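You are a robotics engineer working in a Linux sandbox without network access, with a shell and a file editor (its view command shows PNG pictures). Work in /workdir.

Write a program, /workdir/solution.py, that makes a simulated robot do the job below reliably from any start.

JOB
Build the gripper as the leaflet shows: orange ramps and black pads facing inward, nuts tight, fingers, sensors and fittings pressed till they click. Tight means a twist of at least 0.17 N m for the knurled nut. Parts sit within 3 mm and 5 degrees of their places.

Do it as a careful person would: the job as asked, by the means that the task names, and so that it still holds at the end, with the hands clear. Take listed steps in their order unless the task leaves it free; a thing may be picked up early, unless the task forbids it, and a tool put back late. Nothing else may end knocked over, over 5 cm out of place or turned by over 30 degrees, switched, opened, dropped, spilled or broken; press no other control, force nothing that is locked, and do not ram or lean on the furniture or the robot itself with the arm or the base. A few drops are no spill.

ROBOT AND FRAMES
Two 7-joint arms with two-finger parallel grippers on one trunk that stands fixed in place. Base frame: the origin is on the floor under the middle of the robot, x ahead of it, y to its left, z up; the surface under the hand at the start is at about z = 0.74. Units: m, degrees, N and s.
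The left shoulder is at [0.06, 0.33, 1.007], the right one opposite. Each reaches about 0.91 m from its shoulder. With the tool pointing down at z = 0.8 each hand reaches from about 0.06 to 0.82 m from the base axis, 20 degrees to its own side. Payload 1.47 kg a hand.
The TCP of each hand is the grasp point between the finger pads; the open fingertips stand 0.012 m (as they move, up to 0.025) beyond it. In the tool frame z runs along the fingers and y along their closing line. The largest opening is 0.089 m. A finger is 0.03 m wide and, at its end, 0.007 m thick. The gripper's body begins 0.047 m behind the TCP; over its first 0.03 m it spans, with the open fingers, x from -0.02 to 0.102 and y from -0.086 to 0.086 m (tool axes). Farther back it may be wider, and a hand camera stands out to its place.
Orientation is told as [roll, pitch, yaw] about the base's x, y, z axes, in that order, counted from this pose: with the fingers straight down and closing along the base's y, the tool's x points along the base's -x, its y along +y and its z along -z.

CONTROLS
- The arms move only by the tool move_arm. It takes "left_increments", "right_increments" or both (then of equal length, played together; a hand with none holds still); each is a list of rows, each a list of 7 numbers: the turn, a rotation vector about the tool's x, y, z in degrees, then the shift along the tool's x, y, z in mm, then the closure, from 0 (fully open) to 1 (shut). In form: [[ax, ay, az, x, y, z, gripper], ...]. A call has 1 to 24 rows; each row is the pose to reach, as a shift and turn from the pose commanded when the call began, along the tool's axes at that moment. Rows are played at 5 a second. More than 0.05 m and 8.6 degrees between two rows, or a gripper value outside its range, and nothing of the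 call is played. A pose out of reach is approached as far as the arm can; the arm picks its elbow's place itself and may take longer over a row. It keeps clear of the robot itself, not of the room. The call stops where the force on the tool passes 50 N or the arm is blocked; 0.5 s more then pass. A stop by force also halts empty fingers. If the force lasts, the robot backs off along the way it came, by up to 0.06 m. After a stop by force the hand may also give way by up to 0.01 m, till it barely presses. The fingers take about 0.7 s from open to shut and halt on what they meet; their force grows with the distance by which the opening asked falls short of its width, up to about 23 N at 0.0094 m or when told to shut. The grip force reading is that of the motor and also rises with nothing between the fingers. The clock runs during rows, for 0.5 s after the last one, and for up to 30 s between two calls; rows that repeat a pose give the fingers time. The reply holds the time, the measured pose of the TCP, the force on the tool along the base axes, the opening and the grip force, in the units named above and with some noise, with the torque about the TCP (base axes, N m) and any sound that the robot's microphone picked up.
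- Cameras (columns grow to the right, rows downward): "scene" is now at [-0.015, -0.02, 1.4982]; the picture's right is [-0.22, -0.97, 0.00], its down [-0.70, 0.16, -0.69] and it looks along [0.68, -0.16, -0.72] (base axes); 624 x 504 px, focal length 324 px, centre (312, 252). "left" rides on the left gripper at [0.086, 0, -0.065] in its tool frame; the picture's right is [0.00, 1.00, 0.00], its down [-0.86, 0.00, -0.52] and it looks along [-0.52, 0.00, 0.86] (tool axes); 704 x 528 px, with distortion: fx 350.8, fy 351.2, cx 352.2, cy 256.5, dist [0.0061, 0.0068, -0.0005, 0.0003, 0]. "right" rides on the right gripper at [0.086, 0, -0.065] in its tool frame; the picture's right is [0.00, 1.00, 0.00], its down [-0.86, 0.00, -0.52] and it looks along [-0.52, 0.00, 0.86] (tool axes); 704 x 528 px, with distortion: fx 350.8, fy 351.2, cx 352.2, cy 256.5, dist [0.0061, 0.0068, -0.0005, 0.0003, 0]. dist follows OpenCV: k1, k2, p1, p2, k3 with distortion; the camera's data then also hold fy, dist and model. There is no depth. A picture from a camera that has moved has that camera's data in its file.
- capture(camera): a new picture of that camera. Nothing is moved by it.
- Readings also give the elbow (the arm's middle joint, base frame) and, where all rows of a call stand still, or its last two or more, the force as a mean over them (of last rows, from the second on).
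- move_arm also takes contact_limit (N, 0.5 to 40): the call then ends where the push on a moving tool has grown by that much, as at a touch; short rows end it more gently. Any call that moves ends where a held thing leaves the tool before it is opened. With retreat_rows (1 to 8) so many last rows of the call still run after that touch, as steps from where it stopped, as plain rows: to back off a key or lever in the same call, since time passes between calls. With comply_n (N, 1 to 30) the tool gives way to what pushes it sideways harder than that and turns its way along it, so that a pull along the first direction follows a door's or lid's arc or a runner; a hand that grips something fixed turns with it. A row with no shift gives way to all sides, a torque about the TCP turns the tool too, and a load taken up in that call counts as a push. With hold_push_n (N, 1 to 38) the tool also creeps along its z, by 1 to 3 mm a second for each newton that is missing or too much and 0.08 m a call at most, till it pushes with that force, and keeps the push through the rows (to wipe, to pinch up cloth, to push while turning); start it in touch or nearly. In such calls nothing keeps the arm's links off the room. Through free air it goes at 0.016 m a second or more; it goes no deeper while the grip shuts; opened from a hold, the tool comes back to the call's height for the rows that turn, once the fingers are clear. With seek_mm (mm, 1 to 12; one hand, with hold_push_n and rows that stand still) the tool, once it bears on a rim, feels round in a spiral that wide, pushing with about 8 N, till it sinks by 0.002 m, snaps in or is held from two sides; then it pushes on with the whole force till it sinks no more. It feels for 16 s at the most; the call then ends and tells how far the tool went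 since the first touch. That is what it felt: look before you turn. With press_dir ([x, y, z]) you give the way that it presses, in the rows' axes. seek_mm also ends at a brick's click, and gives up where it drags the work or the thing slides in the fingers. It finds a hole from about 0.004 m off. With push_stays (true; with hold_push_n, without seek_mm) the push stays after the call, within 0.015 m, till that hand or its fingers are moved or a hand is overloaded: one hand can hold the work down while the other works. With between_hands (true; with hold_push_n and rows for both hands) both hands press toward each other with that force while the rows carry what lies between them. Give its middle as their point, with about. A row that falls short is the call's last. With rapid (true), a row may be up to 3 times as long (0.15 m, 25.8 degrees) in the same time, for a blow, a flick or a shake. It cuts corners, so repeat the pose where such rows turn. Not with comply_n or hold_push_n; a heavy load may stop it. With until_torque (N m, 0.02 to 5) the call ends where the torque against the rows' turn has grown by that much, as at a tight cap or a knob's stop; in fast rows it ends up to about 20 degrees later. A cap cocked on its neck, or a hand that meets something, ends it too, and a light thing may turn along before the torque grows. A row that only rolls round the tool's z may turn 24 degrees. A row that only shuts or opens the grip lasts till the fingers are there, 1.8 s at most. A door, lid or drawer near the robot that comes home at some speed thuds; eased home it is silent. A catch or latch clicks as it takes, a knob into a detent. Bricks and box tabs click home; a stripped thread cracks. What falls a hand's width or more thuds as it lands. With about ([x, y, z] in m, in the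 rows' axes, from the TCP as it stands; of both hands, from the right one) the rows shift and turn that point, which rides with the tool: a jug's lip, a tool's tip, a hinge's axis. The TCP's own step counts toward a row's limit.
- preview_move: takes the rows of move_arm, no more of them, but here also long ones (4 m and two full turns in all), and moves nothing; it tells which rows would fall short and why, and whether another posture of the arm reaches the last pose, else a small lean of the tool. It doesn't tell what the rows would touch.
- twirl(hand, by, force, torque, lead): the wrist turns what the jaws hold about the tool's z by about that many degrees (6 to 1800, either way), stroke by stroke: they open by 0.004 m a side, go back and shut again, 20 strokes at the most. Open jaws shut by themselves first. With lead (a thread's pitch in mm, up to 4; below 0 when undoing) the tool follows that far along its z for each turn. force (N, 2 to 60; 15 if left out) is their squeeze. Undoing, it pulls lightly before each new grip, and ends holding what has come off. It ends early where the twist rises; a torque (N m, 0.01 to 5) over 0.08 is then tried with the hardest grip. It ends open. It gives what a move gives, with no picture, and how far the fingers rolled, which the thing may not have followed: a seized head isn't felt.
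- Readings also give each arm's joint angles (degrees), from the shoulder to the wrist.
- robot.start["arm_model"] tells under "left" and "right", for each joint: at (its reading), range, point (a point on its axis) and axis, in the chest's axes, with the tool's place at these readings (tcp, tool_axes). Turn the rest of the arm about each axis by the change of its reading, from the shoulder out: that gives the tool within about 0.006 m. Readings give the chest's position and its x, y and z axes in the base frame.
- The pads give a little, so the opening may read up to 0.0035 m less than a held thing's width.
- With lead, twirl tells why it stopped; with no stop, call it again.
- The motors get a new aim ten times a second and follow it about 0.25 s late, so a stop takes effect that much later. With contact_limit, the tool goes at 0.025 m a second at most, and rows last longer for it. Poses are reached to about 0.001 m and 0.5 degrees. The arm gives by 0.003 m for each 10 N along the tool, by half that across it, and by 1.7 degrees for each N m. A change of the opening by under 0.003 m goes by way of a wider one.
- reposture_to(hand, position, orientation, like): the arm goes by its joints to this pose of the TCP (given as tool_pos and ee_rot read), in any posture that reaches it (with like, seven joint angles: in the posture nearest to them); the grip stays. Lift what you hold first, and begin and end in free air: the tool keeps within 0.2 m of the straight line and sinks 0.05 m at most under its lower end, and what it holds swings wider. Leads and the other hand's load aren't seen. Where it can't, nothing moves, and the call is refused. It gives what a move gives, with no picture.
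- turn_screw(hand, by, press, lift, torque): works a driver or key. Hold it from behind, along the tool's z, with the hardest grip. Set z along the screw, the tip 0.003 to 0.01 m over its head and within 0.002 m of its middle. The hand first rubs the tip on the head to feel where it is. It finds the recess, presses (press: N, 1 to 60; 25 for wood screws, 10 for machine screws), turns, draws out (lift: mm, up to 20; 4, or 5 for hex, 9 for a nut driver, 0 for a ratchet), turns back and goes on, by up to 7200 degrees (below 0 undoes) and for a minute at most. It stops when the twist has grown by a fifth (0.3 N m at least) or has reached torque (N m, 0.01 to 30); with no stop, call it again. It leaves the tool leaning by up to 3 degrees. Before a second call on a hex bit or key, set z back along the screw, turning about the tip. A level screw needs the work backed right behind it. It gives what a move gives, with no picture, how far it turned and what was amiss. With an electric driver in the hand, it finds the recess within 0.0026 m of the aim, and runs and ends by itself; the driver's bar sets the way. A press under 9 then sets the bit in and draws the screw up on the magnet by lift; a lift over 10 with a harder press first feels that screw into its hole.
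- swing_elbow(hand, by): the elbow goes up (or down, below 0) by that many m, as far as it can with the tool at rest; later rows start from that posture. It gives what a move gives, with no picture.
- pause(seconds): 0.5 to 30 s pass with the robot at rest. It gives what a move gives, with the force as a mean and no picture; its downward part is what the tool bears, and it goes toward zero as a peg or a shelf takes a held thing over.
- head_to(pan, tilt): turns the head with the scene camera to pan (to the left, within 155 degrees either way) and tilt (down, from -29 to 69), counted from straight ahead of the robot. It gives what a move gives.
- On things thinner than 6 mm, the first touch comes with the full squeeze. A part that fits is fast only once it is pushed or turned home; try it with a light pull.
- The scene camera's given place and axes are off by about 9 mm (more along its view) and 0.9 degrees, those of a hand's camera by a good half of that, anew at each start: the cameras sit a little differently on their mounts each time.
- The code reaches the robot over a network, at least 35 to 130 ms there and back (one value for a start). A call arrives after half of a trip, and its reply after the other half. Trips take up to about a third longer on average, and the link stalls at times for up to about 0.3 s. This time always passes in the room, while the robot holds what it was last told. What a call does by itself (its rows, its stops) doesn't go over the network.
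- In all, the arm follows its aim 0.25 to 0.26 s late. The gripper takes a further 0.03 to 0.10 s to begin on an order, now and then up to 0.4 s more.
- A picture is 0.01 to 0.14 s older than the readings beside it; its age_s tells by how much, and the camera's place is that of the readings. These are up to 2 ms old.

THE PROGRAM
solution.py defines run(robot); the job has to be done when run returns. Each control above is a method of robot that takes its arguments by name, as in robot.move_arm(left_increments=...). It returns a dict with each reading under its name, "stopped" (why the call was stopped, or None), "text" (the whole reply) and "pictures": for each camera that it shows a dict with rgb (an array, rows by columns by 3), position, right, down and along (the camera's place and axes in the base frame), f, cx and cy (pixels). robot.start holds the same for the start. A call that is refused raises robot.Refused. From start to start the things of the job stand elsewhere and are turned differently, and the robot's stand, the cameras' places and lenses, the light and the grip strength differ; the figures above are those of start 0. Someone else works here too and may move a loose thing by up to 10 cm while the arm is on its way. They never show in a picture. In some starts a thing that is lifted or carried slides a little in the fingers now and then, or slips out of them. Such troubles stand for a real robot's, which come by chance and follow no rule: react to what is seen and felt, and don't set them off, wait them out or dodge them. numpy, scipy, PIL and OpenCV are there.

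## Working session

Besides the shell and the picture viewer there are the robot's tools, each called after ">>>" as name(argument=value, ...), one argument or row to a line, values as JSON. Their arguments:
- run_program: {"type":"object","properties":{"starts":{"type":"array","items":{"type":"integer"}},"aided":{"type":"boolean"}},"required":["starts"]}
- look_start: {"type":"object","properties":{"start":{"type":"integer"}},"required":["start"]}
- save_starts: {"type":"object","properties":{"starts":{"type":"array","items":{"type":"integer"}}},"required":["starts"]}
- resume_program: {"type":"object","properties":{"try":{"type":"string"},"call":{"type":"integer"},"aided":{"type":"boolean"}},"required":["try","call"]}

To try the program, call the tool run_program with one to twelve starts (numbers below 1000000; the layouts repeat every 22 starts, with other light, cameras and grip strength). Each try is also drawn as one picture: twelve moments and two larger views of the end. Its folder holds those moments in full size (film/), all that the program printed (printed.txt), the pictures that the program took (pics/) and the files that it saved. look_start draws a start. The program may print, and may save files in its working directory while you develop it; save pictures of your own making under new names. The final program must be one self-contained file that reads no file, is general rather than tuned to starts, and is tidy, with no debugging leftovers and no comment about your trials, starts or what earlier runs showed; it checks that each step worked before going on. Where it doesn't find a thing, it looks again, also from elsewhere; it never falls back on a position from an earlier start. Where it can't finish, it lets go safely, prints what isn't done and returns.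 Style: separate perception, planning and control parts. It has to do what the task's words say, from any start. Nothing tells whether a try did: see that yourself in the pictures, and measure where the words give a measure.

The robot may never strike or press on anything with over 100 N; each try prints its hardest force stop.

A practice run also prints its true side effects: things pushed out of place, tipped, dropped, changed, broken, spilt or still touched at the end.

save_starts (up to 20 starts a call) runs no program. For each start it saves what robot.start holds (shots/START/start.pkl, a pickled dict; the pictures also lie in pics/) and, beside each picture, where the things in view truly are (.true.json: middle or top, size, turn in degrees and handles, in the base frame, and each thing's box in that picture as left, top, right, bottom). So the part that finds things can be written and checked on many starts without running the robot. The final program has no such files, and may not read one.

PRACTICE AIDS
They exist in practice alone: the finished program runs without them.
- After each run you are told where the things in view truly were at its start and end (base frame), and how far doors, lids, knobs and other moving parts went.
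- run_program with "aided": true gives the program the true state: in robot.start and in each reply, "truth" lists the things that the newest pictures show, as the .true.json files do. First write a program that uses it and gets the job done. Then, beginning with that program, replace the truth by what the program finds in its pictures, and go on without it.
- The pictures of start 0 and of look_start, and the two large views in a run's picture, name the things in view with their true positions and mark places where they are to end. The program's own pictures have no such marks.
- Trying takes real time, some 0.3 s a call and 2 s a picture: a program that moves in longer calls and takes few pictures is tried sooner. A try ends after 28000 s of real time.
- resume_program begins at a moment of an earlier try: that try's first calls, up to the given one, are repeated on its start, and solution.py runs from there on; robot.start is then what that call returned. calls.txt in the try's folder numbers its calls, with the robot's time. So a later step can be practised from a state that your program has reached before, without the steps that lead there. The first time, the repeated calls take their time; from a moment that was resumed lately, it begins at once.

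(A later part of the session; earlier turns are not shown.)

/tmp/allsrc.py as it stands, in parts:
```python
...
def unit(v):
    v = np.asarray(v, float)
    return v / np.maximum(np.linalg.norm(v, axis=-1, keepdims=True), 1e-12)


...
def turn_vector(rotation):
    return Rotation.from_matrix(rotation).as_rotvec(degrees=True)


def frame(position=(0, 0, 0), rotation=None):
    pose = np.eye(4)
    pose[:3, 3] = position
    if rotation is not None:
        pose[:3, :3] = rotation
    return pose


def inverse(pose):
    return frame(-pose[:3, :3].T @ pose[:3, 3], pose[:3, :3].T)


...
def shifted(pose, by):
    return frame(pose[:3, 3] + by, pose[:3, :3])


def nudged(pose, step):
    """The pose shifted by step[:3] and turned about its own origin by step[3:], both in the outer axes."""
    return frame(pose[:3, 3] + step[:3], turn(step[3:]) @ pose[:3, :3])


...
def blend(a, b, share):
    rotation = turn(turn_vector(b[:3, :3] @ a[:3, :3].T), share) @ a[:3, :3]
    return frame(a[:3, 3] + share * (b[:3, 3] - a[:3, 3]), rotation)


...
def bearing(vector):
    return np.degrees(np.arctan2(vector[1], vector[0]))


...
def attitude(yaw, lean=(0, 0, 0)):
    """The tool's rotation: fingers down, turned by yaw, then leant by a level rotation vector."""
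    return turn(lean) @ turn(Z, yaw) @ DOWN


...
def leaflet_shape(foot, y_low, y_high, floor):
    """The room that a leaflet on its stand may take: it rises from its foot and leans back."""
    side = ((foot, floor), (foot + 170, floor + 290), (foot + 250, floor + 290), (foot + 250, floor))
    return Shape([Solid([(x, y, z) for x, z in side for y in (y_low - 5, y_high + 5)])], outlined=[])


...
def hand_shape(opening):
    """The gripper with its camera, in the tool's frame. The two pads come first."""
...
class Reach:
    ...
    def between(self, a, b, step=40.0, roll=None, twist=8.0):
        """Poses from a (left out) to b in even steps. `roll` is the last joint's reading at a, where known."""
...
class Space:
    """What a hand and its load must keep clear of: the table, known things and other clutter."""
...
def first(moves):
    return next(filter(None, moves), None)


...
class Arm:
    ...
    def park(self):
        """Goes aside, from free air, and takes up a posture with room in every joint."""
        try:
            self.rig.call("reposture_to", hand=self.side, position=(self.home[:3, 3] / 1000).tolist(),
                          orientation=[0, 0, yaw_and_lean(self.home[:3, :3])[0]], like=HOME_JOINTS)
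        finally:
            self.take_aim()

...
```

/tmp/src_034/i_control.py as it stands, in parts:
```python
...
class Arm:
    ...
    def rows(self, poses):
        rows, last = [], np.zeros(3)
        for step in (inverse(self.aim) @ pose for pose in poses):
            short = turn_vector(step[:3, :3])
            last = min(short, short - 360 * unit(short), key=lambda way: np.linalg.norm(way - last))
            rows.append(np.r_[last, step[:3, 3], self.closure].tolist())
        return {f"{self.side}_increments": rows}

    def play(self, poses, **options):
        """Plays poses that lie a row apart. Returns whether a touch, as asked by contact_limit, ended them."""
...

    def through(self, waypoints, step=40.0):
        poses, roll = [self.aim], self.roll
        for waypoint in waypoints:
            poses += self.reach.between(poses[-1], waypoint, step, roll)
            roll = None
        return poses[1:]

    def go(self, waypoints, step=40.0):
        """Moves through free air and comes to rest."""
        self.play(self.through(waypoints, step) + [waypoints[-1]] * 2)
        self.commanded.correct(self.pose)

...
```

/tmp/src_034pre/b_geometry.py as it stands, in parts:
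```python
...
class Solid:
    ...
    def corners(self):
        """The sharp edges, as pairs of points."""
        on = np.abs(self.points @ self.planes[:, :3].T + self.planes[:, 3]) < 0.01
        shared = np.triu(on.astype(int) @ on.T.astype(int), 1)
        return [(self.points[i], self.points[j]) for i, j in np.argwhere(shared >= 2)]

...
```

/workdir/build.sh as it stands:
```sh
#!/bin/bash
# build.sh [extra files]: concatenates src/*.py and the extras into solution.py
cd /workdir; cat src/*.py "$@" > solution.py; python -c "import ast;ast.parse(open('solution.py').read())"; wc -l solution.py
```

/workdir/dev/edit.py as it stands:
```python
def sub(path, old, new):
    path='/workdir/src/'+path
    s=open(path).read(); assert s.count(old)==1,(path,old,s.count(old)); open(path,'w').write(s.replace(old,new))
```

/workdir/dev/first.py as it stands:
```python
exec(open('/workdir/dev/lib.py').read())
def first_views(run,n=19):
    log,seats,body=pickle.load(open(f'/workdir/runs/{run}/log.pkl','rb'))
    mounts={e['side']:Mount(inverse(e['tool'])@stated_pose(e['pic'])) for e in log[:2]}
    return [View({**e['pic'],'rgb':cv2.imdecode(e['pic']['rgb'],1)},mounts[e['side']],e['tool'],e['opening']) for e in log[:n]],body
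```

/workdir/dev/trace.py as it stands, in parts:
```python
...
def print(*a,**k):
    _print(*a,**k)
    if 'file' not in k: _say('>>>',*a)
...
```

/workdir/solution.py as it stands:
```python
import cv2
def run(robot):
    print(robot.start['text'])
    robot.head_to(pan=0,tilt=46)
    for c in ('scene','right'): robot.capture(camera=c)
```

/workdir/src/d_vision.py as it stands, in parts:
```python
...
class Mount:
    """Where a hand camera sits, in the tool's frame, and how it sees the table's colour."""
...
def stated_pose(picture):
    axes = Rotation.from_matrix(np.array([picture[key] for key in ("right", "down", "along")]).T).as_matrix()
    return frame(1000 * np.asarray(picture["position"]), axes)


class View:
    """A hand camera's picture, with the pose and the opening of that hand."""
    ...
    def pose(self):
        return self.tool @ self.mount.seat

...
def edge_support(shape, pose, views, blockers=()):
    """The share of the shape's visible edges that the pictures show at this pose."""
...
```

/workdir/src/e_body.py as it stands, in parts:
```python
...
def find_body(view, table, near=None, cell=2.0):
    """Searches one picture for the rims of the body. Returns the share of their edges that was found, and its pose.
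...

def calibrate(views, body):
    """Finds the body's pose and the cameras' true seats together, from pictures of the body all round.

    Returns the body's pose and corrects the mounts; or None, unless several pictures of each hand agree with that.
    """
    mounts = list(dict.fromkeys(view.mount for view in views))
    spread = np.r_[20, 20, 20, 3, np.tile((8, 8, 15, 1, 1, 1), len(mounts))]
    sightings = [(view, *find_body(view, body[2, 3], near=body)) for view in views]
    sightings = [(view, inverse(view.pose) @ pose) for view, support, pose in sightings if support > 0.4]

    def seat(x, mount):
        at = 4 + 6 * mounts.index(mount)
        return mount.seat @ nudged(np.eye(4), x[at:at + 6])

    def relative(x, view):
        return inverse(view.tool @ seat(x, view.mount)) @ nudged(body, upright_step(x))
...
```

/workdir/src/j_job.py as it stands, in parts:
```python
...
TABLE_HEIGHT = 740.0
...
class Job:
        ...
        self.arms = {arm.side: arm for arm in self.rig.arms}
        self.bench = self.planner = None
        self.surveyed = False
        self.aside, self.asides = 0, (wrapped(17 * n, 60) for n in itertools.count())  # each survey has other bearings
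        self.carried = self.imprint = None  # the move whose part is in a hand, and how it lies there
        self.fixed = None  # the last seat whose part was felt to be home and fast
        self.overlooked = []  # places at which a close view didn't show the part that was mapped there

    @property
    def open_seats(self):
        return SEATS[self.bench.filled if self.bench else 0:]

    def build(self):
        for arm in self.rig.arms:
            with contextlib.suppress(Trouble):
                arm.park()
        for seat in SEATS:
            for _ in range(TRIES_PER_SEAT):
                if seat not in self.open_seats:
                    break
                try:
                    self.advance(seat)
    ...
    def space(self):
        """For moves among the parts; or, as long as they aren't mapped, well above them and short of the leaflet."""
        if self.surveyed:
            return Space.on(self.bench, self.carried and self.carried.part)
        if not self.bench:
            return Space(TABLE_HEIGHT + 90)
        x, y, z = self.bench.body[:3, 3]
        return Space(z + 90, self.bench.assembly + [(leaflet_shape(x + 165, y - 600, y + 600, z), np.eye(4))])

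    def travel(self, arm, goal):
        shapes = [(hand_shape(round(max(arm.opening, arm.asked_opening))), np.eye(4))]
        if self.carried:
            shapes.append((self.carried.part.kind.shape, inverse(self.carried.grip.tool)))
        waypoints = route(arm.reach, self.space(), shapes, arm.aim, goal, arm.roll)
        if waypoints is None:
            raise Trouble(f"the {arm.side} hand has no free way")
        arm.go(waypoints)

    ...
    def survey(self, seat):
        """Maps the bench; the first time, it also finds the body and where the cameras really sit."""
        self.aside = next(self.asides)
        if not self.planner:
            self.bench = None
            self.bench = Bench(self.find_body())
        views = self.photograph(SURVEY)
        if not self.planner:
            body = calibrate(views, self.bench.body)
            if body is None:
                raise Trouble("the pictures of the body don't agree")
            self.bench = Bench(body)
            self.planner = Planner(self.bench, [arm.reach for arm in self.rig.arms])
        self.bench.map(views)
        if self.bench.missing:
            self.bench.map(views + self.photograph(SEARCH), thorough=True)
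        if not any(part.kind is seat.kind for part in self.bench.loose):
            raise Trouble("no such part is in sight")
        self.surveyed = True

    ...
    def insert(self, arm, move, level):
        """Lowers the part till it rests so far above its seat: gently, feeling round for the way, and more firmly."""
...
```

```bash
cd /workdir && cat > /tmp/ed.py <<'E'
import sys;sys.path.insert(0,'/workdir/dev')
from edit import sub
sub('e_body.py','def calibrate(views, body):','def calibrate(views, body, table):')
sub('e_body.py','find_body(view, body[2, 3], near=body)','find_body(view, table, near=body)')
sub('j_job.py','calibrate(views, self.bench.body)','calibrate(views, self.bench.body, TABLE_HEIGHT)')
E
python /tmp/ed.py; cat > /tmp/t2.py <<'E'
exec(open('/workdir/dev/first.py').read())
import time
rng=np.random.default_rng(int(sys.argv[1]))
for run in sys.argv[2:]:
    log,seats,body=pickle.load(open(f'/workdir/runs/{run}/log.pkl','rb'))
    mounts={}
    for e,s in zip(log[:2],seats):
        st=inverse(e['tool'])@stated_pose(e['pic'])
        if body is None: mounts[e['side']]=Mount(st)
        else: mounts[e['side']]=Mount(s@nudged(np.eye(4),np.r_[rng.choice([-1,1],3)*(11,11,24)*rng.uniform(.7,1.1,3),rng.normal(0,.6,3)]))
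    views=[View({**e['pic'],'rgb':cv2.imdecode(e['pic']['rgb'],1)},mounts[e['side']],e['tool'],e['opening']) for e in log[:19]]
    t=time.time();s,B=find_body(views[2],740);t1=time.time()
    C=calibrate(views[3:],B,740)
    d=[inverse(s_)@mounts[k].seat for k,s_ in zip(('left','right'),seats)]
    print(run,round(s,2),B[:3,3].round(),round(bearing(B[:,0])),None if C is None else (C[:3,3] if body is None else C[:3,3]-body[:3,3]),[x[:3,3] for x in d] if body is not None else [(inverse(inverse(e['tool'])@stated_pose(e['pic']))@mounts[e['side']].seat)[:3,3] for e in log[:2]],np.sort([round(edge_support(BODY,C,[v]),2) for v in views[3:]])[[0,4,8]] if C is not None else '',round(t1-t),round(time.time()-t1),flush=True)
E
python /tmp/t2.py 1 034_start221 034_start22{0,2,3,4,5,6} 031_start1{1,2,3} > /tmp/o1 & python /tmp/t2.py 2 034_start22{7,8,9} 034_start230 034_start241 031_start1{4,5,6,7,8} > /tmp/o2; wait; cat /tmp/o1 /tmp/o2
```

```text
034_start221 0.89 [672.  21. 761.] -1 [679.98   9.78 739.44] [array([-0.26, -2.59,  5.19]), array([-8.94, -0.29, 20.88])] [0.5  0.94 0.98] 8 3
034_start220 0.96 [653. -88. 729.] 0 [-0.   -0.01 -0.  ] [array([-0.03, -0.03,  0.02]), array([-0.12, -0.01, -0.04])] [0.05 0.93 0.99] 8 3
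034_start222 0.96 [ 629. -102.  717.] 0 [0. 0. 0.] [array([ 0.01,  0.02, -0.01]), array([ 0.  , -0.01,  0.01])] [0.25 0.92 0.99] 7 3
034_start223 0.99 [612.  22. 752.] 0 [ 0.  0. -0.] [array([-0.  ,  0.01,  0.01]), array([0.01, 0.02, 0.02])] [0.35 0.94 0.99] 8 3
034_start224 0.98 [609. -31. 755.] 0 [-0.    0.01 -0.01] [array([-0.03,  0.03, -0.11]), array([0.03, 0.02, 0.02])] [0.25 0.95 0.99] 8 3
034_start225 0.99 [655. -36. 726.] 0 [-0. -0.  0.] [array([ 0.01, -0.  ,  0.  ]), array([-0.06, -0.01,  0.  ])] [0.2  0.96 0.99] 7 3
034_start226 0.99 [651.  14. 731.] 0 [-0. -0.  0.] [array([ 0.01,  0.01, -0.02]), array([-0.01, -0.02, -0.01])] [0.2  0.97 1.  ] 8 3
031_start11 0.97 [633.  -1. 716.] -1 [-0.  0.  0.] [array([ 0.05, -0.01,  0.01]), array([0.02, 0.  , 0.01])] [0.55 0.97 0.99] 7 3
031_start12 0.99 [631.  48. 714.] -1 [-0.  0. -0.] [array([ 0.01, -0.01,  0.01]), array([ 0.01, -0.  ,  0.01])] [0.3  0.93 0.99] 7 4
031_start13 0.96 [611. -25. 759.] 0 [-0.  0.  0.] [array([ 0.09, -0.14, -0.01]), array([0.01, 0.02, 0.01])] [0.3  0.93 0.98] 7 3
034_start227 0.96 [ 625. -153.  763.] 0 [-0. -0.  0.] [array([-0.  , -0.02,  0.01]), array([-0.01, -0.01, -0.  ])] [0.1  0.92 0.99] 8 4
034_start228 0.9 [654. -93. 733.] 1 [ 0.   -0.01 -0.01] [array([ 0.05, -0.09,  0.07]), array([ 0.04, -0.  ,  0.02])] [0.15 0.91 0.99] 8 3
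034_start229 0.97 [635. -36. 716.] 0 [-0. -0. -0.] [array([-0.  , -0.02,  0.01]), array([ 0.  , -0.  ,  0.01])] [0.2  0.95 1.  ] 7 3
034_start230 0.98 [632. -82. 714.] 1 [-0.  0.  0.] [array([ 0.01,  0.01, -0.01]), array([-0.01, -0.01, -0.  ])] [0.   0.94 0.99] 7 3
034_start241 0.96 [623. -52. 767.] 0 [-0.   -0.    0.01] [array([-0., -0., -0.]), array([-0.03, -0.02, -0.02])] [0.35 0.96 1.  ] 8 3
031_start14 0.93 [684.  16. 726.] 0 [-0.   -0.01  0.  ] [array([-0.02, -0.02,  0.06]), array([-0.01, -0.01, -0.  ])] [0.1  0.93 0.99] 7 3
031_start15 0.98 [625. -98. 764.] -1 [ 0.  0. -0.] [array([ 0.01, -0.02, -0.  ]), array([ 0.02,  0.  , -0.  ])] [0.4  0.93 0.99] 7 4
031_start16 0.91 [ 648. -101.  735.] 0 [ 0. -0. -0.] [array([-0., -0.,  0.]), array([ 0.02,  0.01, -0.02])] [0.55 0.94 0.98] 8 3
031_start17 0.99 [663.  26. 759.] 0 [ 0.    0.   -0.01] [array([ 0.  , -0.01,  0.01]), array([0.03, 0.04, 0.01])] [0.   0.94 1.  ] 8 3
031_start18 0.96 [610.   8. 760.] 1 [-0.    0.01 -0.  ] [array([ 0.03,  0.02, -0.01]), array([-0.01, -0.02,  0.  ])] [0.4  0.92 0.98] 8 3
```

```bash
cd /workdir && cat > /tmp/ed.py <<'E'
import sys;sys.path.insert(0,'/workdir/dev')
from edit import sub
sub('j_job.py','''        return Space(z + 90, self.bench.assembly + [(leaflet_shape(x + 165, y - 600, y + 600, z), np.eye(4))])
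''','''        leaflet = leaflet_shape(x + 165, y - 600, y + 600, z), np.eye(4)
        return Space(max(z, TABLE_HEIGHT) + 90, self.bench.assembly + [leaflet])
''')
sub('j_job.py','''        shapes = [(hand_shape(round(max(arm.opening, arm.asked_opening))), np.eye(4))]
''','''        shapes = [(hand_shape(opening), np.eye(4)) for opening in arm.openings]
''')
sub('i_control.py','''    @property
    def asked_opening(self):
        return (1 - self.closure) * FULL_OPENING
''','''    @property
    def openings(self):
        """Those that the fingers will pass through during the next rows."""
        asked = self.opening if self.holds else (1 - self.closure) * FULL_OPENING
        return {round(each) for each in np.linspace(self.opening, asked, 2 + int(abs(asked - self.opening) / 14))}
''')
sub('i_control.py','''    def through(self, waypoints, step=40.0):
        poses, roll = [self.aim], self.roll
        for waypoint in waypoints:
            poses += self.reach.between(poses[-1], waypoint, step, roll)
''','''    def through(self, waypoints, step, dwell=0):
        """Poses a row apart. Rows that dwell at the waypoints keep the arm from cutting corners."""
        poses, roll = [self.aim], self.roll
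        for waypoint in waypoints:
            poses += self.reach.between(poses[-1], waypoint, step, roll) + [waypoint] * dwell
''')
sub('i_control.py','self.play(self.through(waypoints, step) + [waypoints[-1]] * 2)','self.play(self.through(waypoints, step, dwell=1) + waypoints[-1:])')
E
python /tmp/ed.py; grep -n "asked_opening\|through(" src/*.py; for s in 224 226; do grep -B8 -A1 "met something" runs/034_start$s/trace.txt | cut -c1-230; echo; done
```

```text
src/i_control.py:127:    def through(self, waypoints, step, dwell=0):
src/i_control.py:137:        self.play(self.through(waypoints, step, dwell=1) + waypoints[-1:])
src/i_control.py:142:        began, poses = self.aim, self.through(waypoints, 4.0)
 607.2      r twirl {'by': 720, 'torque': 0.23} rel.goal [ 0.44 -0.76  0.66] F[-0.4 -0.1  0.6] w35.3 g0.1 the twist at the wrist rose to the torque asked for {'fingers rolled': 11.0, 'strokes': 2}
 621.1      r twirl {'by': 90, 'torque': 0.23} rel.goal [ 1.04 -0.06  1.06] F[-0.1  0.7 -1. ] w37.5 g0.0 the twist at the wrist rose to the torque asked for {'fingers rolled': 18.0, 'strokes': 2}
 624.0    seated #71 left nut n1 d[-0.18 -0.01  0.  ] a0.0 edge 0.75
 624.0 MOVE right nut: left nut at [127.51 192.11   8.  ] up1.00 w25/35 lean10 u-2 way st599/395 roll22/-71 -> [-150.  160.    0.]
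 637.7      r reposture_to {} F[0.4 1.2 0.1] w35.4 g0.0  
 641.6    locate #72  d[-0.2  -0.52] a0.0 like 0.94 edge 0.92 j[-11  60  46  64 -44  61  19]
 646.3      l move_arm {'contact_limit': 4} rel.aim [  0.83   5.01 -66.97] F[-0.8 -0.6  1. ] w35.3 g0.0 stopped in row 20 (left hand): TOUCH 
 647.5   avoid left [124.36 192.39  27.86] ()
 653.3 >>> right nut: the fingers met something on their way to the part
 660.3      l reposture_to {} F[-0.1 -0.1  0.2] w35.3 g0.0  

 395.0    imprint #68 shift[-0.06  0.   -0.01] weight 24 self 0.93
 403.8    held #69 bush  0.0 best 0.89 at0 0.89 other 0.26
 406.9      r move_arm {'contact_limit': 3} rel.goal [-0.27 -0.    0.19] F[ 0.2 -0.6  1.1] w15.9 g24.6 stopped in row 12 (right hand): TOUCH 
 410.4 MOVE left bush: left bush at [-160. -160.    8.] up1.00 w16/26 lean0 u0 way st555/547 roll3/-29 -> seat
 421.1      r reposture_to {} F[1.7 0.2 0.5] w25.6 g0.2  
 426.0    locate #70  d[-0.49  1.16] a0.0 like 1.00 edge 1.00 j[-107  -44  147   83   25   61  -34]
 430.7      l move_arm {'contact_limit': 4} rel.aim [  2.32   2.93 -71.01] F[ 0.6 -0.4  0.8] w26.1 g0.2 stopped in row 19 (left hand): TOUCH 
 431.9   avoid left [-160.49 -158.84   27.95] ()
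 437.6 >>> left bush: the fingers met something on their way to the part
 445.1      l reposture_to {} F[ 0.7 -0.5  0.6] w25.5 g0.1  
--
 595.5      r move_arm {'seek_mm': 3} rel.goal [-0.08 -0.27  0.  ] F[-0.4  0.3  0.5] w15.3 g25.3 stopped in row 4 (right hand): it sank and bears again, or is held from two sides {'the right tool went since the first touch': [0.00
 595.5    held #95 bush  0.0 best 0.73 at0 0.73 other 0.44
 596.7      r move_arm {'contact_limit': 8} rel.goal [0.22 0.23 0.  ] F[-0.2  0.4  1.5] w15.3 g25.3 stopped in row 2 (right hand): TOUCH 
 599.9    seated #96 right bush n1 d[0.33 0.17 0.  ] a0.0 edge 0.95
 599.9 MOVE guide bar: left guide bar at [-149.93    0.26   16.95] up1.00 w36/46 lean1 u0 way st448/582 roll-29/-38 -> seat
 609.6      r reposture_to {} F[-0.2 -0.7 -0.4] w25.8 g0.0  
 613.7    locate #97  d[ 0.06 -0.05] a0.1 like 0.98 edge 1.00 j[-99 -28 133 113  26  50 -70]
 619.5   avoid left [-150.26    0.22   39.16] ()
 625.3 >>> guide bar: the fingers met something on their way to the part
 632.0      l reposture_to {} F[-0.2  0.3 -0.8] w45.7 g0.2  
```

```bash
cd /workdir && python - <<'E'
import numpy as np
np.set_printoptions(precision=1,suppress=True,linewidth=200)
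for s in (220,222,223,224,225,226,227,228,229,230,241):
    a=np.load(f'runs/034_start{s}/inn.npy');n=np.linalg.norm(a[:,:3],axis=1)
    print(s,len(a),a[:,:3].std(0),a[:,3:6].std(0).round(2).tolist(),'>2.5:',(n>2.5).sum(),'max',n.max().round(1),'lag1',[round(np.corrcoef(a[1:,i],a[:-1,i])[0,1],2) for i in range(3)])
a=np.load('runs/034_start226/inn.npy')
print(a[60:110,:9])
E
```

```text
220 205 [1.  0.8 0.9] [0.12, 0.14, 0.14] >2.5: 18 max 5.1 lag1 [np.float64(-0.14), np.float64(-0.04), np.float64(-0.15)]
222 173 [0.9 0.9 1. ] [0.13, 0.14, 0.14] >2.5: 14 max 4.4 lag1 [np.float64(0.02), np.float64(0.05), np.float64(-0.17)]
223 179 [0.5 0.5 0.7] [0.13, 0.13, 0.14] >2.5: 1 max 2.9 lag1 [np.float64(0.12), np.float64(-0.19), np.float64(-0.13)]
224 208 [1.1 1.2 1.3] [0.14, 0.13, 0.14] >2.5: 50 max 6.0 lag1 [np.float64(-0.17), np.float64(-0.11), np.float64(-0.05)]
225 143 [0.9 1.  0.9] [0.14, 0.14, 0.14] >2.5: 17 max 4.1 lag1 [np.float64(-0.02), np.float64(-0.01), np.float64(-0.08)]
226 259 [1.2 1.4 1.5] [0.14, 0.14, 0.13] >2.5: 83 max 8.4 lag1 [np.float64(-0.06), np.float64(-0.05), np.float64(-0.13)]
227 188 [0.9 0.9 0.9] [0.12, 0.13, 0.15] >2.5: 18 max 4.2 lag1 [np.float64(0.05), np.float64(0.05), np.float64(0.02)]
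228 146 [0.6 0.5 0.6] [0.13, 0.14, 0.15] >2.5: 1 max 3.8 lag1 [np.float64(0.26), np.float64(-0.11), np.float64(-0.01)]
229 154 [0.9 0.9 0.8] [0.13, 0.13, 0.14] >2.5: 14 max 3.7 lag1 [np.float64(-0.01), np.float64(-0.11), np.float64(0.01)]
230 195 [1.  0.9 0.9] [0.12, 0.14, 0.14] >2.5: 19 max 4.2 lag1 [np.float64(0.01), np.float64(-0.04), np.float64(-0.1)]
241 191 [0.9 0.9 1.1] [0.14, 0.14, 0.14] >2.5: 22 max 4.6 lag1 [np.float64(-0.18), np.float64(0.07), np.float64(-0.11)]
[[-0.4 -0.8  0.2  0.  -0.1 -0.   0.5  0.3  0.4]
 [ 0.5  1.  -3.1 -0.   0.2  0.4  2.4  1.1  2.4]
 [ 1.1 -2.   1.3 -0.3 -0.1 -0.2  0.7  0.6  0.7]
 [ 0.7  0.8  2.  -0.2 -0.1  0.2  0.5  0.5  0.5]
 [ 0.2 -0.8  0.2  0.   0.1 -0.   0.4  0.4  0.4]
 [ 0.4  0.6  1.1  0.1  0.1 -0.2  0.3  0.4  0.4]
 [ 0.4  3.4  0.5  0.2  0.1 -0.1  0.3  0.3  0.3]
 [-0.  -2.9  1.5 -0.2  0.2  0.   0.3  0.7  0.3]
 [-1.6 -0.4 -1.1 -0.1 -0.2 -0.2  0.3  0.5  0.3]
 [-0.8 -0.4  0.2 -0.  -0.2 -0.2  0.3  0.4  0.3]
 [ 0.  -1.1 -2.3  0.   0.2  0.2  0.5  0.4  0.5]
 [-1.3 -1.8 -2.6 -0.3 -0.1  0.1  2.5  1.1  2.5]
 [ 0.6 -0.7  0.5  0.1  0.2  0.2  0.7  0.6  0.8]
 [ 1.2  2.7  0.9  0.   0.   0.   0.5  0.5  0.5]
 [-2.6  2.3 -0.4 -0.   0.1  0.1  0.4  0.4  0.4]
 [-0.9  1.  -0.4  0.2 -0.2 -0.1  0.3  0.4  0.4]
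 [-0.6  0.2  1.7 -0.3 -0.1  0.1  0.3  0.3  0.3]
 [ 0.  -0.7  0.7 -0.1  0.2 -0.1  0.3  0.3  0.3]
 [ 1.1 -0.4 -0.2  0.1  0.1  0.   0.3  0.3  0.3]
 [-0.7 -0.1 -1.   0.1 -0.   0.1  0.3  0.3  0.3]
 [ 0.2  0.3  0.5  0.1 -0.  -0.   0.3  0.3  0.3]
 [-0.5  0.1  0.1  0.1 -0.  -0.   0.3  0.3  0.3]
 [-3.4  0.1 -0.4 -0.1  0.1  0.1  0.3  0.3  0.3]
 [ 2.1 -1.2 -0.6 -0.1  0.1  0.1  0.7  0.3  0.3]
 [ 1.4  0.7 -0.1  0.   0.   0.   1.   1.   1. ]
 [-2.1 -3.1  1.2  0.1 -0.2 -0.   0.6  0.6  0.6]
 [ 0.2  0.7 -0.3  0.1 -0.2 -0.   0.5  0.5  0.5]
 [-0.8  0.  -0.6  0.1 -0.1 -0.   0.4  0.4  0.4]
 [ 0.2  1.2  0.8 -0.3  0.2  0.2  0.4  0.4  0.4]
 [-1.  -0.8 -0.2  0.2  0.2  0.1  0.3  0.4  2. ]
 [-0.7 -3.5  1.5  0.2  0.2  0.1  0.3  0.4  0.7]
 [ 0.2  4.3 -1.1 -0.2  0.1  0.   0.5  0.7  0.6]
 [-1.2 -1.   3.9 -0.   0.1  0.1  3.9  1.3  3.9]
 [ 1.8  1.  -2.5 -0.   0.1  0.2  0.7  0.6  2.1]
 [ 0.8 -0.6 -0.5 -0.   0.1  0.2  0.5  0.5  0.7]
 [ 0.5 -0.3  0.  -0.   0.1  0.1  0.4  0.4  0.5]
 [-0.2  3.6 -2.  -0.1  0.   0.   0.7  0.4  0.8]
 [ 1.  -0.5  0.5 -0.1 -0.1  0.   2.4  1.1  2.4]
 [ 0.5  3.1 -3.6  0.2  0.1 -0.1  0.7  0.6  0.7]
 [-0.6 -2.3  3.1 -0.   0.  -0.2  0.5  0.5  0.7]
 [-0.6 -1.8  1.4 -0.   0.   0.1  0.4  0.4  0.5]
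 [ 0.8 -0.7  0.7  0.   0.1  0.1  0.3  0.4  0.4]
 [-1.3 -0.7 -0.7  0.3 -0.1  0.   0.3  0.3  0.4]
 [ 0.2  0.3 -0.8  0.  -0.  -0.1  0.3  0.3  0.3]
 [ 1.8  1.3 -0.7 -0.1 -0.1 -0.1  0.3  0.3  0.3]
 [ 1.3  0.4  0.5 -0.1 -0.1  0.   0.3  0.3  0.3]
 [-1.2  0.8 -0.6  0.2  0.2 -0.1  0.5  0.3  0.5]
 [ 0.5 -0.3 -0.3 -0.3 -0.3  0.   2.5  1.1  2.5]
 [ 1.1  0.1  2.1  0.2  0.4  0.   0.7  0.6  0.7]
 [-0.3 -0.3  1.3  0.1  0.1  0.3  0.5  0.5  0.5]]
```

```bash
cd /workdir && sed -n 1,140p src/h_plan.py
```

```text
# ======================================================================================================================
# Planning: grips and moves
# ======================================================================================================================

HOVER, OVER_SEAT, OVER_TABLE = 65.0, 14.0, 35.0
TOLERANCES = ((10, 4.0), (7, 2.0), (5, 0.8))  # how much wider than a part the fingers open, and their least gap


@dataclass(eq=False)
class Grip:
    width: float
    tool: np.ndarray  # the tool's pose in the part's frame
    landing: np.ndarray  # a pose, over the origin, in which the part can be set down with this grip
    cost: float


@dataclass(eq=False)
class Move:
    """One arm takes a part to its seat or, without a seat, to a better place on the table."""
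    reach: Reach
    part: Part
    grip: Grip
    opening: float
    way_in: np.ndarray  # the direction from which the hand comes to the part
    way_out: np.ndarray  # the direction in which it lifts the part; None for one that stands in its seat already
    cost: float
    goal: np.ndarray = None  # the part's pose in the end
    seat: Seat = None

    @property
    def grasp(self):
        return self.part.pose @ self.grip.tool

    @property
    def hover(self):
        return shifted(self.grasp, HOVER * self.way_in)

    @property
    def release(self):
        return self.goal @ self.grip.tool

    @property
    def arrival(self):
        """The tool's pose from which the part is lowered."""
        return shifted(self.release, (self.seat.depth + OVER_SEAT if self.seat else OVER_TABLE) * Z)


def first(moves):
    return next(filter(None, moves), None)


def cheapest(moves):
    return min((move for move in moves if np.isfinite(move.cost)), key=lambda move: move.cost, default=None)


def fitting_grips(kind):
    """Grips from straight above that leave the fingers clear of the part's seat."""
    for rank, (pinch, tips) in enumerate((pinch, tips) for pinch in kind.pinches for tips in pinch.tips):
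        yaws = range(0, 360, 15) if pinch.axis is None else (pinch.axis - 90, pinch.axis + 90)
        for yaw, offset in itertools.product(yaws, (0, -22, 22) if kind is BAR else (0,)):
            place = offset * attitude(yaw)[:, 0] + (tips + fingertip(pinch.width)) * Z
            cost = rank * (2 if kind is BAR else 1) + abs(offset) / 20
            yield Grip(pinch.width, frame(place, attitude(yaw)), kind.rests[0], cost)


def closing_lines(pose, pinch):
    """Pairs of the pinched faces' normal and a line to close along, in the base frame."""
    bearings = bearing(pose[2, :3]) + np.arange(0, 360, 15) if pinch.axis is None else (pinch.axis, pinch.axis + 180)
    normals = [(pose @ pinch.place)[:3, :3] @ turn(Z, angle) @ X for angle in bearings]
    return [(normal, unit(normal * (1, 1, share))) for normal in normals if abs(normal[2]) < 0.65
            for share in ((1,) if pinch.axis is None or abs(normal[2]) < 0.15 else (0.3, 0, 0.6, 1))]


def steadiness(shape, rotation, line):
    """How far a resting part can be tilted about a level line, either way, before it tips."""
    points = (shape.points - shape.mass_centre) @ rotation.T
    feet = points[points[:, 2] < points[:, 2].min() + 0.1]
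    across = feet @ unit(np.cross(line, Z))
    return np.degrees(np.arctan2(min(across.max(), -across.min()), -feet[0, 2]))


def landings(kind, pose, line, righting):
    """Poses over the origin in which a part that is held along this line can be let go, each with its cost.

    Without righting it lands on the same face, or just as it lies. Else it lands upright, or on its side if that is a
    step toward it; it may then be let go still leaning, by a share of what would tip it back, and has to if a finger
    comes to lie under it.
    """
    rotation = pose[:3, :3]
    if not righting:
        rest = settled(kind, pose, 0)
        yield kind.standing(rest[:3, :3]), 0.0
        if gap_between(rest, pose)[1] > 5:
            yield kind.standing(rotation), 1.5
        return
    ups = [up for up in kind.ups if up[2] > rotation[2, 2] + 0.15 and (up[2] > 0.98 or abs(up[2]) < 0.1)]
    ups = [same for up in ups for same in kind.spun(up, np.cross(Z, line @ rotation))]
    for up in np.unique(np.round(ups, 6), axis=0):
        lean = lean_of(rotation @ up)
        shares = (0, 0.5) if abs(rotation @ up @ line) < 0.3 else (0.7,) if kind is BAR else ()
        for share in shares if angle_between(rotation @ up, Z) < 125 else ():
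            short = share * steadiness(kind.shape, turn(lean, -1) @ rotation, lean)
            yield kind.standing(turn(short * unit(lean) - lean) @ rotation), short / 15 + 4 * (up[2] < 0.98)


def grips_along(kind, pose, pinch, normal, rotation, offset, landing):
    """The grips with this rotation of the tool, from the deepest that the table allows to the least that holds."""
    (axis, origin), line, along = (pose @ pinch.place)[:3, 2:].T, rotation[:, 1], rotation[:, 2]
    heights = np.arange(pinch.low + 0.5, pinch.high)
    sideways = np.arange(-pinch.breadth / 2, pinch.breadth / 2 + 0.1, 2.0)
    face = (heights[:, None, None] * axis + sideways[:, None] * np.cross(axis, normal)).reshape(-1, 3) + origin
    face = face[kind.shape.distance(carry(inverse(pose), face)) < 0.1]
    faces = [face + side * pinch.width / 2 * normal for side in (-1, 1)]
    width = pinch.width * abs(normal @ line) + (pinch.high - pinch.low) * abs(axis @ line)
    hand, tip = hand_shape(round(width + 2)), fingertip(width)
    level = frame(face.mean(axis=0) + offset * rotation[:, 0] - tip * along, rotation)
    ends = level, landing @ inverse(pose) @ level
    spare = np.where(hand.points[:, 2] > tip - 12, 1.2, 7.0)
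    deepest = min([12.0] + [(carry(end, hand.points)[:, 2] - spare).min() / max(-end[2, 2], 0.1) for end in ends])
    awkward = sum(angle_between(end[:3, 2], -Z) for end in ends) / 40 + abs(offset) / max(8, pinch.breadth / 4)
    for depth in np.arange(deepest, -11, -4.0):
        into = inverse(shifted(level, depth * along))
        covered = min(np.sum((np.abs(x) < 13.5) & (z < tip)) for x, _, z in (carry(into, side).T for side in faces))
        if covered < (24 if pinch.breadth else 5):
            return
        if hand.distance(carry(into @ pose, kind.shape.wires)).min() > 0.2:
            scant = max(0.0, 1 - covered / (90 if pinch.breadth else 13))
            yield Grip(width, inverse(into @ pose), landing, awkward + 4 * scant ** 2)


@functools.lru_cache(maxsize=None)
def carrying_grips(kind, up, height, righting):
    """Grips, leaning as need be, by which a part can be taken up and set down on the table; the plainest first.

    `up` is the part's direction that points up, and `height` that of its lowest point above the table.
    """
    pose, grips = shifted(kind.standing(righted(unit(up))), height * Z), []
    if kind is BAR:
```

```bash
cd /workdir && cat > dev/probe.py <<'E'

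import pickle
def run(robot):
    rig=Rig(robot);arm=rig.arms[0];rig.arms[1].park();arm.park()
    arm.go([frame((500,150,930),attitude(0))])
    rng=np.random.default_rng(0);out=[]
    for opts in ({},{'contact_limit':4}):
        for size in (0,0.5,1.5,3,6,12,25,60):
            for k in range(7):
                d=unit(rng.normal(size=3))*size
                if np.linalg.norm(arm.aim[:3,3]+d-(500,150,930))>np.linalg.norm(arm.aim[:3,3]-d-(500,150,930)): d=-d
                goal=shifted(arm.aim,d);poses=arm.through([goal],4.0 if opts else 40.0,2)
                t=arm.play(poses,**opts)
                out.append(np.r_[len(opts),size,d,(arm.pose-arm.aim)[:3,3],t,turn_vector(arm.pose[:3,:3]@arm.aim[:3,:3].T)])
    np.save('probe.npy',np.array(out))
E
./build.sh dev/probe.py
```

```text
2454 solution.py
```

>>> run_program(
  starts=[226],
  aided=true,
)

```text
start 226: the program ran to its end; ended at 182 s after 118 calls; force stops 0; side effects: none; picture: runs/036_start226/film.png
truly, at the start (base frame, m): brass piston middle [0.69, 0.201, 0.752], turned -153.0 degrees; guide bar middle [0.48, 0.01, 0.757], turned -90.0 degrees; sliding jaw middle [0.535, 0.136, 0.758], turned 131.0 degrees; spacer bush middle [0.649, -0.165, 0.748], turned 107.0 degrees; sliding jaw middle [0.553, -0.247, 0.758], turned 39.0 degrees; spacer bush middle [0.715, -0.039, 0.748], turned 179.0 degrees; gripper finger middle [0.529, 0.045, 0.766], turned 107.0 degrees; knurled nut middle [0.596, 0.116, 0.748], turned 31.0 degrees; jaw sensor middle [0.717, 0.121, 0.754], turned 20.0 degrees; blue air fitting middle [0.67, -0.113, 0.753], turned -167.0 degrees; gripper finger middle [0.589, -0.099, 0.766], turned 108.0 degrees; knurled nut middle [0.777, -0.291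, 0.748], turned -64.0 degrees; jaw sensor middle [0.637, 0.186, 0.754], turned -103.0 degrees; red air fitting middle [0.684, -0.171, 0.753], turned 86.0 degrees
truly, at the end (base frame, m): brass piston middle [0.69, 0.201, 0.752], turned -153.0 degrees; guide bar middle [0.48, 0.01, 0.757], turned -90.0 degrees; sliding jaw middle [0.535, 0.136, 0.758], turned 131.0 degrees; spacer bush middle [0.649, -0.165, 0.748], turned 107.0 degrees; sliding jaw middle [0.553, -0.247, 0.758], turned 39.0 degrees; spacer bush middle [0.715, -0.039, 0.748], turned 179.0 degrees; gripper finger middle [0.529, 0.045, 0.766], turned 107.0 degrees; knurled nut middle [0.596, 0.116, 0.748], turned 31.0 degrees; jaw sensor middle [0.717, 0.121, 0.754], turned 20.0 degrees; gripper finger middle [0.589, -0.099, 0.766], turned 108.0 degrees; knurled nut middle [0.777, -0.291, 0.748], turned -64.0 degrees; jaw sensor middle [0.637, 0.186, 0.754], turned -103.0 degrees; red air fitting middle [0.684, -0.171, 0.753], turned 86.0 degrees; retaining bar middle [0.485, -0.61, 0.761], turned -90.0 degrees; brown fuse plug middle [0.485, -0.42, 0.753], turned -90.0 degrees; red fuse plug middle [0.55, -0.42, 0.753], turned -90.0 degrees
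```

```bash
cd /workdir && python - <<'E'
import numpy as np
np.set_printoptions(precision=2,suppress=True,linewidth=200)
a=np.load('runs/036_start226/probe.npy')
for o in (0,1):
  for s in (0,0.5,1.5,3,6,12,25,60):
    m=(a[:,0]==o)&(a[:,1]==s);e=a[m,5:8];prev=a[np.flatnonzero(m)-1,5:8]
    print(o,s,'mean',e.mean(0),'std',e.std(0),'rms change',np.sqrt(((e-prev)**2).mean()).round(2),'touch',a[m,8].sum(),'rot',a[m,9:].std(0))
print(a[7:28,2:8])
E
```

```text
0 0 mean [ 0.05 -0.03  0.12] std [0. 0. 0.] rms change 0.5 touch 0.0 rot [0. 0. 0.]
0 0.5 mean [-0.24  0.57 -0.37] std [0.36 0.38 0.51] rms change 0.47 touch 0.0 rot [0.03 0.   0.05]
0 1.5 mean [-0.55 -0.18 -0.6 ] std [0.51 0.53 0.22] rms change 0.43 touch 0.0 rot [0.05 0.   0.05]
0 3 mean [-0.66 -0.18 -0.78] std [0.51 0.35 0.62] rms change 0.62 touch 0.0 rot [0.03 0.   0.05]
0 6 mean [-0.29  0.61 -0.18] std [0.3  0.56 0.35] rms change 0.65 touch 0.0 rot [0.03 0.   0.05]
0 12 mean [-0.1   0.83 -0.48] std [0.57 0.34 0.23] rms change 0.55 touch 0.0 rot [0.03 0.   0.05]
0 25 mean [-0.41  0.58 -1.86] std [0.53 0.73 0.77] rms change 0.77 touch 0.0 rot [0.   0.   0.05]
0 60 mean [-0.99  0.15 -0.08] std [1.14 0.74 1.34] rms change 1.34 touch 0.0 rot [0.   0.07 0.06]
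1 0 mean [-2.11  0.92  0.79] std [0.   0.05 0.  ] rms change 0.04 touch 0.0 rot [0. 0. 0.]
1 0.5 mean [-0.77  0.49 -0.46] std [0.35 0.46 0.42] rms change 0.61 touch 0.0 rot [0.   0.03 0.  ]
1 1.5 mean [-0.31  0.65 -0.83] std [0.25 0.41 0.28] rms change 0.39 touch 0.0 rot [0.   0.03 0.03]
1 3 mean [-0.43  0.82 -0.32] std [0.29 0.31 0.28] rms change 0.51 touch 0.0 rot [0.   0.   0.05]
1 6 mean [-0.1   0.74 -0.7 ] std [0.48 0.54 0.36] rms change 0.67 touch 0.0 rot [0.   0.   0.05]
1 12 mean [-0.59  0.77 -1.55] std [0.48 0.54 0.46] rms change 0.63 touch 0.0 rot [0.   0.03 0.05]
1 25 mean [-0.39  1.27 -0.62] std [0.49 0.36 0.41] rms change 0.63 touch 0.0 rot [0.   0.   0.03]
1 60 mean [-0.3   1.09 -0.7 ] std [0.42 0.62 0.52] rms change 0.79 touch 0.0 rot [0.   0.05 0.05]
[[-0.44  0.21 -0.11  0.49 -0.25  0.23]
 [-0.38 -0.04  0.32 -0.42  0.39  0.21]
 [-0.44 -0.22  0.1   0.01  0.61  0.11]
 [-0.48 -0.1  -0.08 -0.7   0.81 -1.01]
 [-0.4  -0.16 -0.26 -0.31  0.97 -0.75]
 [ 0.32  0.06 -0.38 -0.52  0.91 -0.37]
 [-0.3   0.25 -0.31 -0.22  0.55 -0.97]
 [ 1.28  0.74  0.25 -0.4   0.81 -0.32]
 [ 0.19 -0.89 -1.19  0.31  0.1  -0.62]
 [-1.2  -0.87 -0.24  0.   -0.03 -0.69]
 [-1.32 -0.    0.72 -0.68 -0.12 -0.5 ]
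 [ 1.37 -0.42 -0.46 -0.84 -0.71 -1.05]
 [-0.68  1.16  0.65 -1.26 -0.37 -0.6 ]
 [-0.31 -0.82  1.22 -0.95 -0.95 -0.42]
 [-2.29  1.52 -1.2  -0.66 -0.67 -0.22]
 [ 2.2   1.84  0.88 -0.06 -0.11  0.1 ]
 [ 2.86 -0.07 -0.89 -0.43  0.06 -0.61]
 [ 1.39 -0.85  2.52 -1.32  0.01 -0.33]
 [-2.27 -1.14  1.6  -0.85  0.05 -1.44]
 [-0.07 -2.99 -0.28  0.02 -0.77 -1.36]
 [-1.44 -0.86 -2.49 -1.33  0.19 -1.57]]
```

```bash
cd /workdir && cat > dev/probe.py <<'E'

import pickle
def run(robot):
    rig=Rig(robot);arm=rig.arms[0];rig.arms[1].park();arm.park()
    arm.go([frame((500,150,930),attitude(0))])
    rng=np.random.default_rng(0);out=[]
    for k in range(24):
        for variant in range(4):
            goal=frame(np.array((500,150,930))+rng.uniform(-60,60,3),attitude(rng.uniform(-25,25),np.r_[rng.uniform(-10,10,2),0]))
            poses=arm.through([goal],40.0)
            prev=([arm.aim]+poses)[-2]
            if variant==0: poses=poses+[goal]*2
            if variant==1: poses=poses[:-1]+[blend(prev,goal,0.95)]+[goal]*2
            if variant==2: poses=poses[:-1]+[blend(prev,goal,0.95)]+[goal]*3
            if variant==3: poses=poses[:-1]+[blend(prev,goal,0.85),blend(prev,goal,0.99)]+[goal]*2
            t=arm.play(poses)
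            out.append(np.r_[variant,(arm.pose-arm.aim)[:3,3],turn_vector(arm.pose[:3,:3]@arm.aim[:3,:3].T)])
    np.save('probe.npy',np.array(out))
E
./build.sh dev/probe.py
```

```text
2457 solution.py
```

>>> run_program(
  starts=[226],
  aided=true,
)

```text
start 226: the program ran to its end; ended at 198 s after 102 calls; force stops 0; side effects: none; picture: runs/037_start226/film.png
truly, at the start (base frame, m): brass piston middle [0.69, 0.201, 0.752], turned -153.0 degrees; guide bar middle [0.48, 0.01, 0.757], turned -90.0 degrees; sliding jaw middle [0.535, 0.136, 0.758], turned 131.0 degrees; spacer bush middle [0.649, -0.165, 0.748], turned 107.0 degrees; sliding jaw middle [0.553, -0.247, 0.758], turned 39.0 degrees; spacer bush middle [0.715, -0.039, 0.748], turned 179.0 degrees; gripper finger middle [0.529, 0.045, 0.766], turned 107.0 degrees; knurled nut middle [0.596, 0.116, 0.748], turned 31.0 degrees; jaw sensor middle [0.717, 0.121, 0.754], turned 20.0 degrees; blue air fitting middle [0.67, -0.113, 0.753], turned -167.0 degrees; gripper finger middle [0.589, -0.099, 0.766], turned 108.0 degrees; knurled nut middle [0.777, -0.291, 0.748], turned -64.0 degrees; jaw sensor middle [0.637, 0.186, 0.754], turned -103.0 degrees; red air fitting middle [0.684, -0.171, 0.753], turned 86.0 degrees
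truly, at the end (base frame, m): brass piston middle [0.69, 0.201, 0.752], turned -153.0 degrees; guide bar middle [0.48, 0.01, 0.757], turned -90.0 degrees; sliding jaw middle [0.535, 0.136, 0.758], turned 131.0 degrees; spacer bush middle [0.649, -0.165, 0.748], turned 107.0 degrees; sliding jaw middle [0.553, -0.247, 0.758], turned 39.0 degrees; spacer bush middle [0.715, -0.039, 0.748], turned 179.0 degrees; gripper finger middle [0.529, 0.045, 0.766], turned 107.0 degrees; knurled nut middle [0.596, 0.116, 0.748], turned 31.0 degrees; jaw sensor middle [0.717, 0.121, 0.754], turned 20.0 degrees; gripper finger middle [0.589, -0.099, 0.766], turned 108.0 degrees; knurled nut middle [0.777, -0.291, 0.748], turned -64.0 degrees; jaw sensor middle [0.637, 0.186, 0.754], turned -103.0 degrees; red air fitting middle [0.684, -0.171, 0.753], turned 86.0 degrees; retaining bar middle [0.485, -0.61, 0.761], turned -90.0 degrees; brown fuse plug middle [0.485, -0.42, 0.753], turned -90.0 degrees; red fuse plug middle [0.55, -0.42, 0.753], turned -90.0 degrees
```

```bash
cd /workdir && python - <<'E'
import numpy as np
np.set_printoptions(precision=2,suppress=True,linewidth=200)
a=np.load('runs/037_start226/probe.npy')
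for v in range(4):
    e=a[a[:,0]==v,1:];print(v,e.mean(0),e.std(0))
E
```

```text
0 [-0.44 -0.35 -0.73  0.06  0.1  -0.04] [1.03 1.42 1.03 0.14 0.14 0.12]
1 [-0.38 -0.54 -0.91  0.08  0.05 -0.04] [0.84 0.82 0.72 0.12 0.1  0.14]
2 [-0.76 -0.12 -0.75  0.08  0.07 -0.04] [0.84 0.73 0.79 0.12 0.12 0.11]
3 [-0.61 -0.16 -0.67  0.06  0.06 -0.08] [0.73 0.88 0.98 0.16 0.14 0.15]
```

```bash
cd /workdir && python - <<'E'
import numpy as np
np.set_printoptions(precision=2,suppress=True,linewidth=200)
a=np.load('runs/037_start226/probe.npy')
e=a[a[:,0]>0,1:];print(np.corrcoef(e.T))
e=a[:,1:];print([round(np.corrcoef(e[1:,i],e[:-1,i])[0,1],2) for i in range(6)])
a=np.load('runs/036_start226/probe.npy')
print(a[47:72,[0,1,5,6,7]])
E
grep -n "arrival\|Aim\b" /workdir/src/*.py | head -20
```

```text
[[ 1.   -0.14 -0.17 -0.03  0.14 -0.22]
 [-0.14  1.    0.1  -0.04  0.01  0.03]
 [-0.17  0.1   1.   -0.02 -0.08  0.16]
 [-0.03 -0.04 -0.02  1.   -0.06 -0.04]
 [ 0.14  0.01 -0.08 -0.06  1.   -0.04]
 [-0.22  0.03  0.16 -0.04 -0.04  1.  ]]
[np.float64(0.11), np.float64(0.15), np.float64(0.12), np.float64(-0.07), np.float64(0.14), np.float64(0.02)]
[[ 0.   25.    0.41  2.09 -3.15]
 [ 0.   25.   -0.42  0.82 -2.59]
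 [ 0.   60.   -1.06 -0.88 -2.71]
 [ 0.   60.    0.92  0.27 -1.47]
 [ 0.   60.   -1.68 -1.09  0.47]
 [ 0.   60.   -1.88  0.53  0.33]
 [ 0.   60.    0.57  0.59  0.7 ]
 [ 0.   60.   -1.8   0.76  1.26]
 [ 0.   60.   -2.01  0.85  0.89]
 [ 1.    0.   -2.11  0.85  0.79]
 [ 1.    0.   -2.11  0.85  0.79]
 [ 1.    0.   -2.11  0.95  0.79]
 [ 1.    0.   -2.11  0.95  0.79]
 [ 1.    0.   -2.11  0.95  0.79]
 [ 1.    0.   -2.11  0.95  0.79]
 [ 1.    0.   -2.11  0.95  0.79]
 [ 1.    0.5  -1.11  0.25 -0.14]
 [ 1.    0.5  -0.93  0.03 -1.26]
 [ 1.    0.5  -0.45 -0.26 -0.4 ]
 [ 1.    0.5  -1.21  0.54 -0.87]
 [ 1.    0.5  -0.95  1.07 -0.06]
 [ 1.    0.5  -0.52  0.82 -0.08]
 [ 1.    0.5  -0.19  0.94 -0.43]
 [ 1.    1.5  -0.11  0.96 -0.81]
 [ 1.    1.5  -0.26  0.91 -0.7 ]]
/workdir/src/h_plan.py:45:    def arrival(self):
/workdir/src/h_plan.py:197:        return cheapest(replace(move, cost=move.cost + self.arrival_cost(space, move, 0.5)) for move in moves)
/workdir/src/h_plan.py:276:    def arrival_cost(self, space, move, margin):
/workdir/src/h_plan.py:279:        if not (space.admits(move.reach, pose) and move.reach.allows(move.arrival)):
/workdir/src/h_plan.py:296:            move.cost += self.arrival_cost(space, move, 0.5) + np.linalg.norm(part.middle - place[:3, 3]) / 200
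/workdir/src/h_plan.py:327:            moves = sorted(((self.arrival_cost(space, move, 5), move) for move in moves), key=lambda entry: entry[0])
/workdir/src/i_control.py:22:class Aim:
/workdir/src/i_control.py:125:        self.commanded = Aim(self.pose)
/workdir/src/j_job.py:78:            beyond = arm.shortfall([move.hover, move.grasp, move.arrival, move.release])
/workdir/src/j_job.py:242:        self.travel(arm, move.arrival)
/workdir/src/j_job.py:251:        rise = move.arrival[2, 3] - arm.aim[2, 3]
/workdir/src/j_job.py:256:        self.travel(arm, move.arrival)
```

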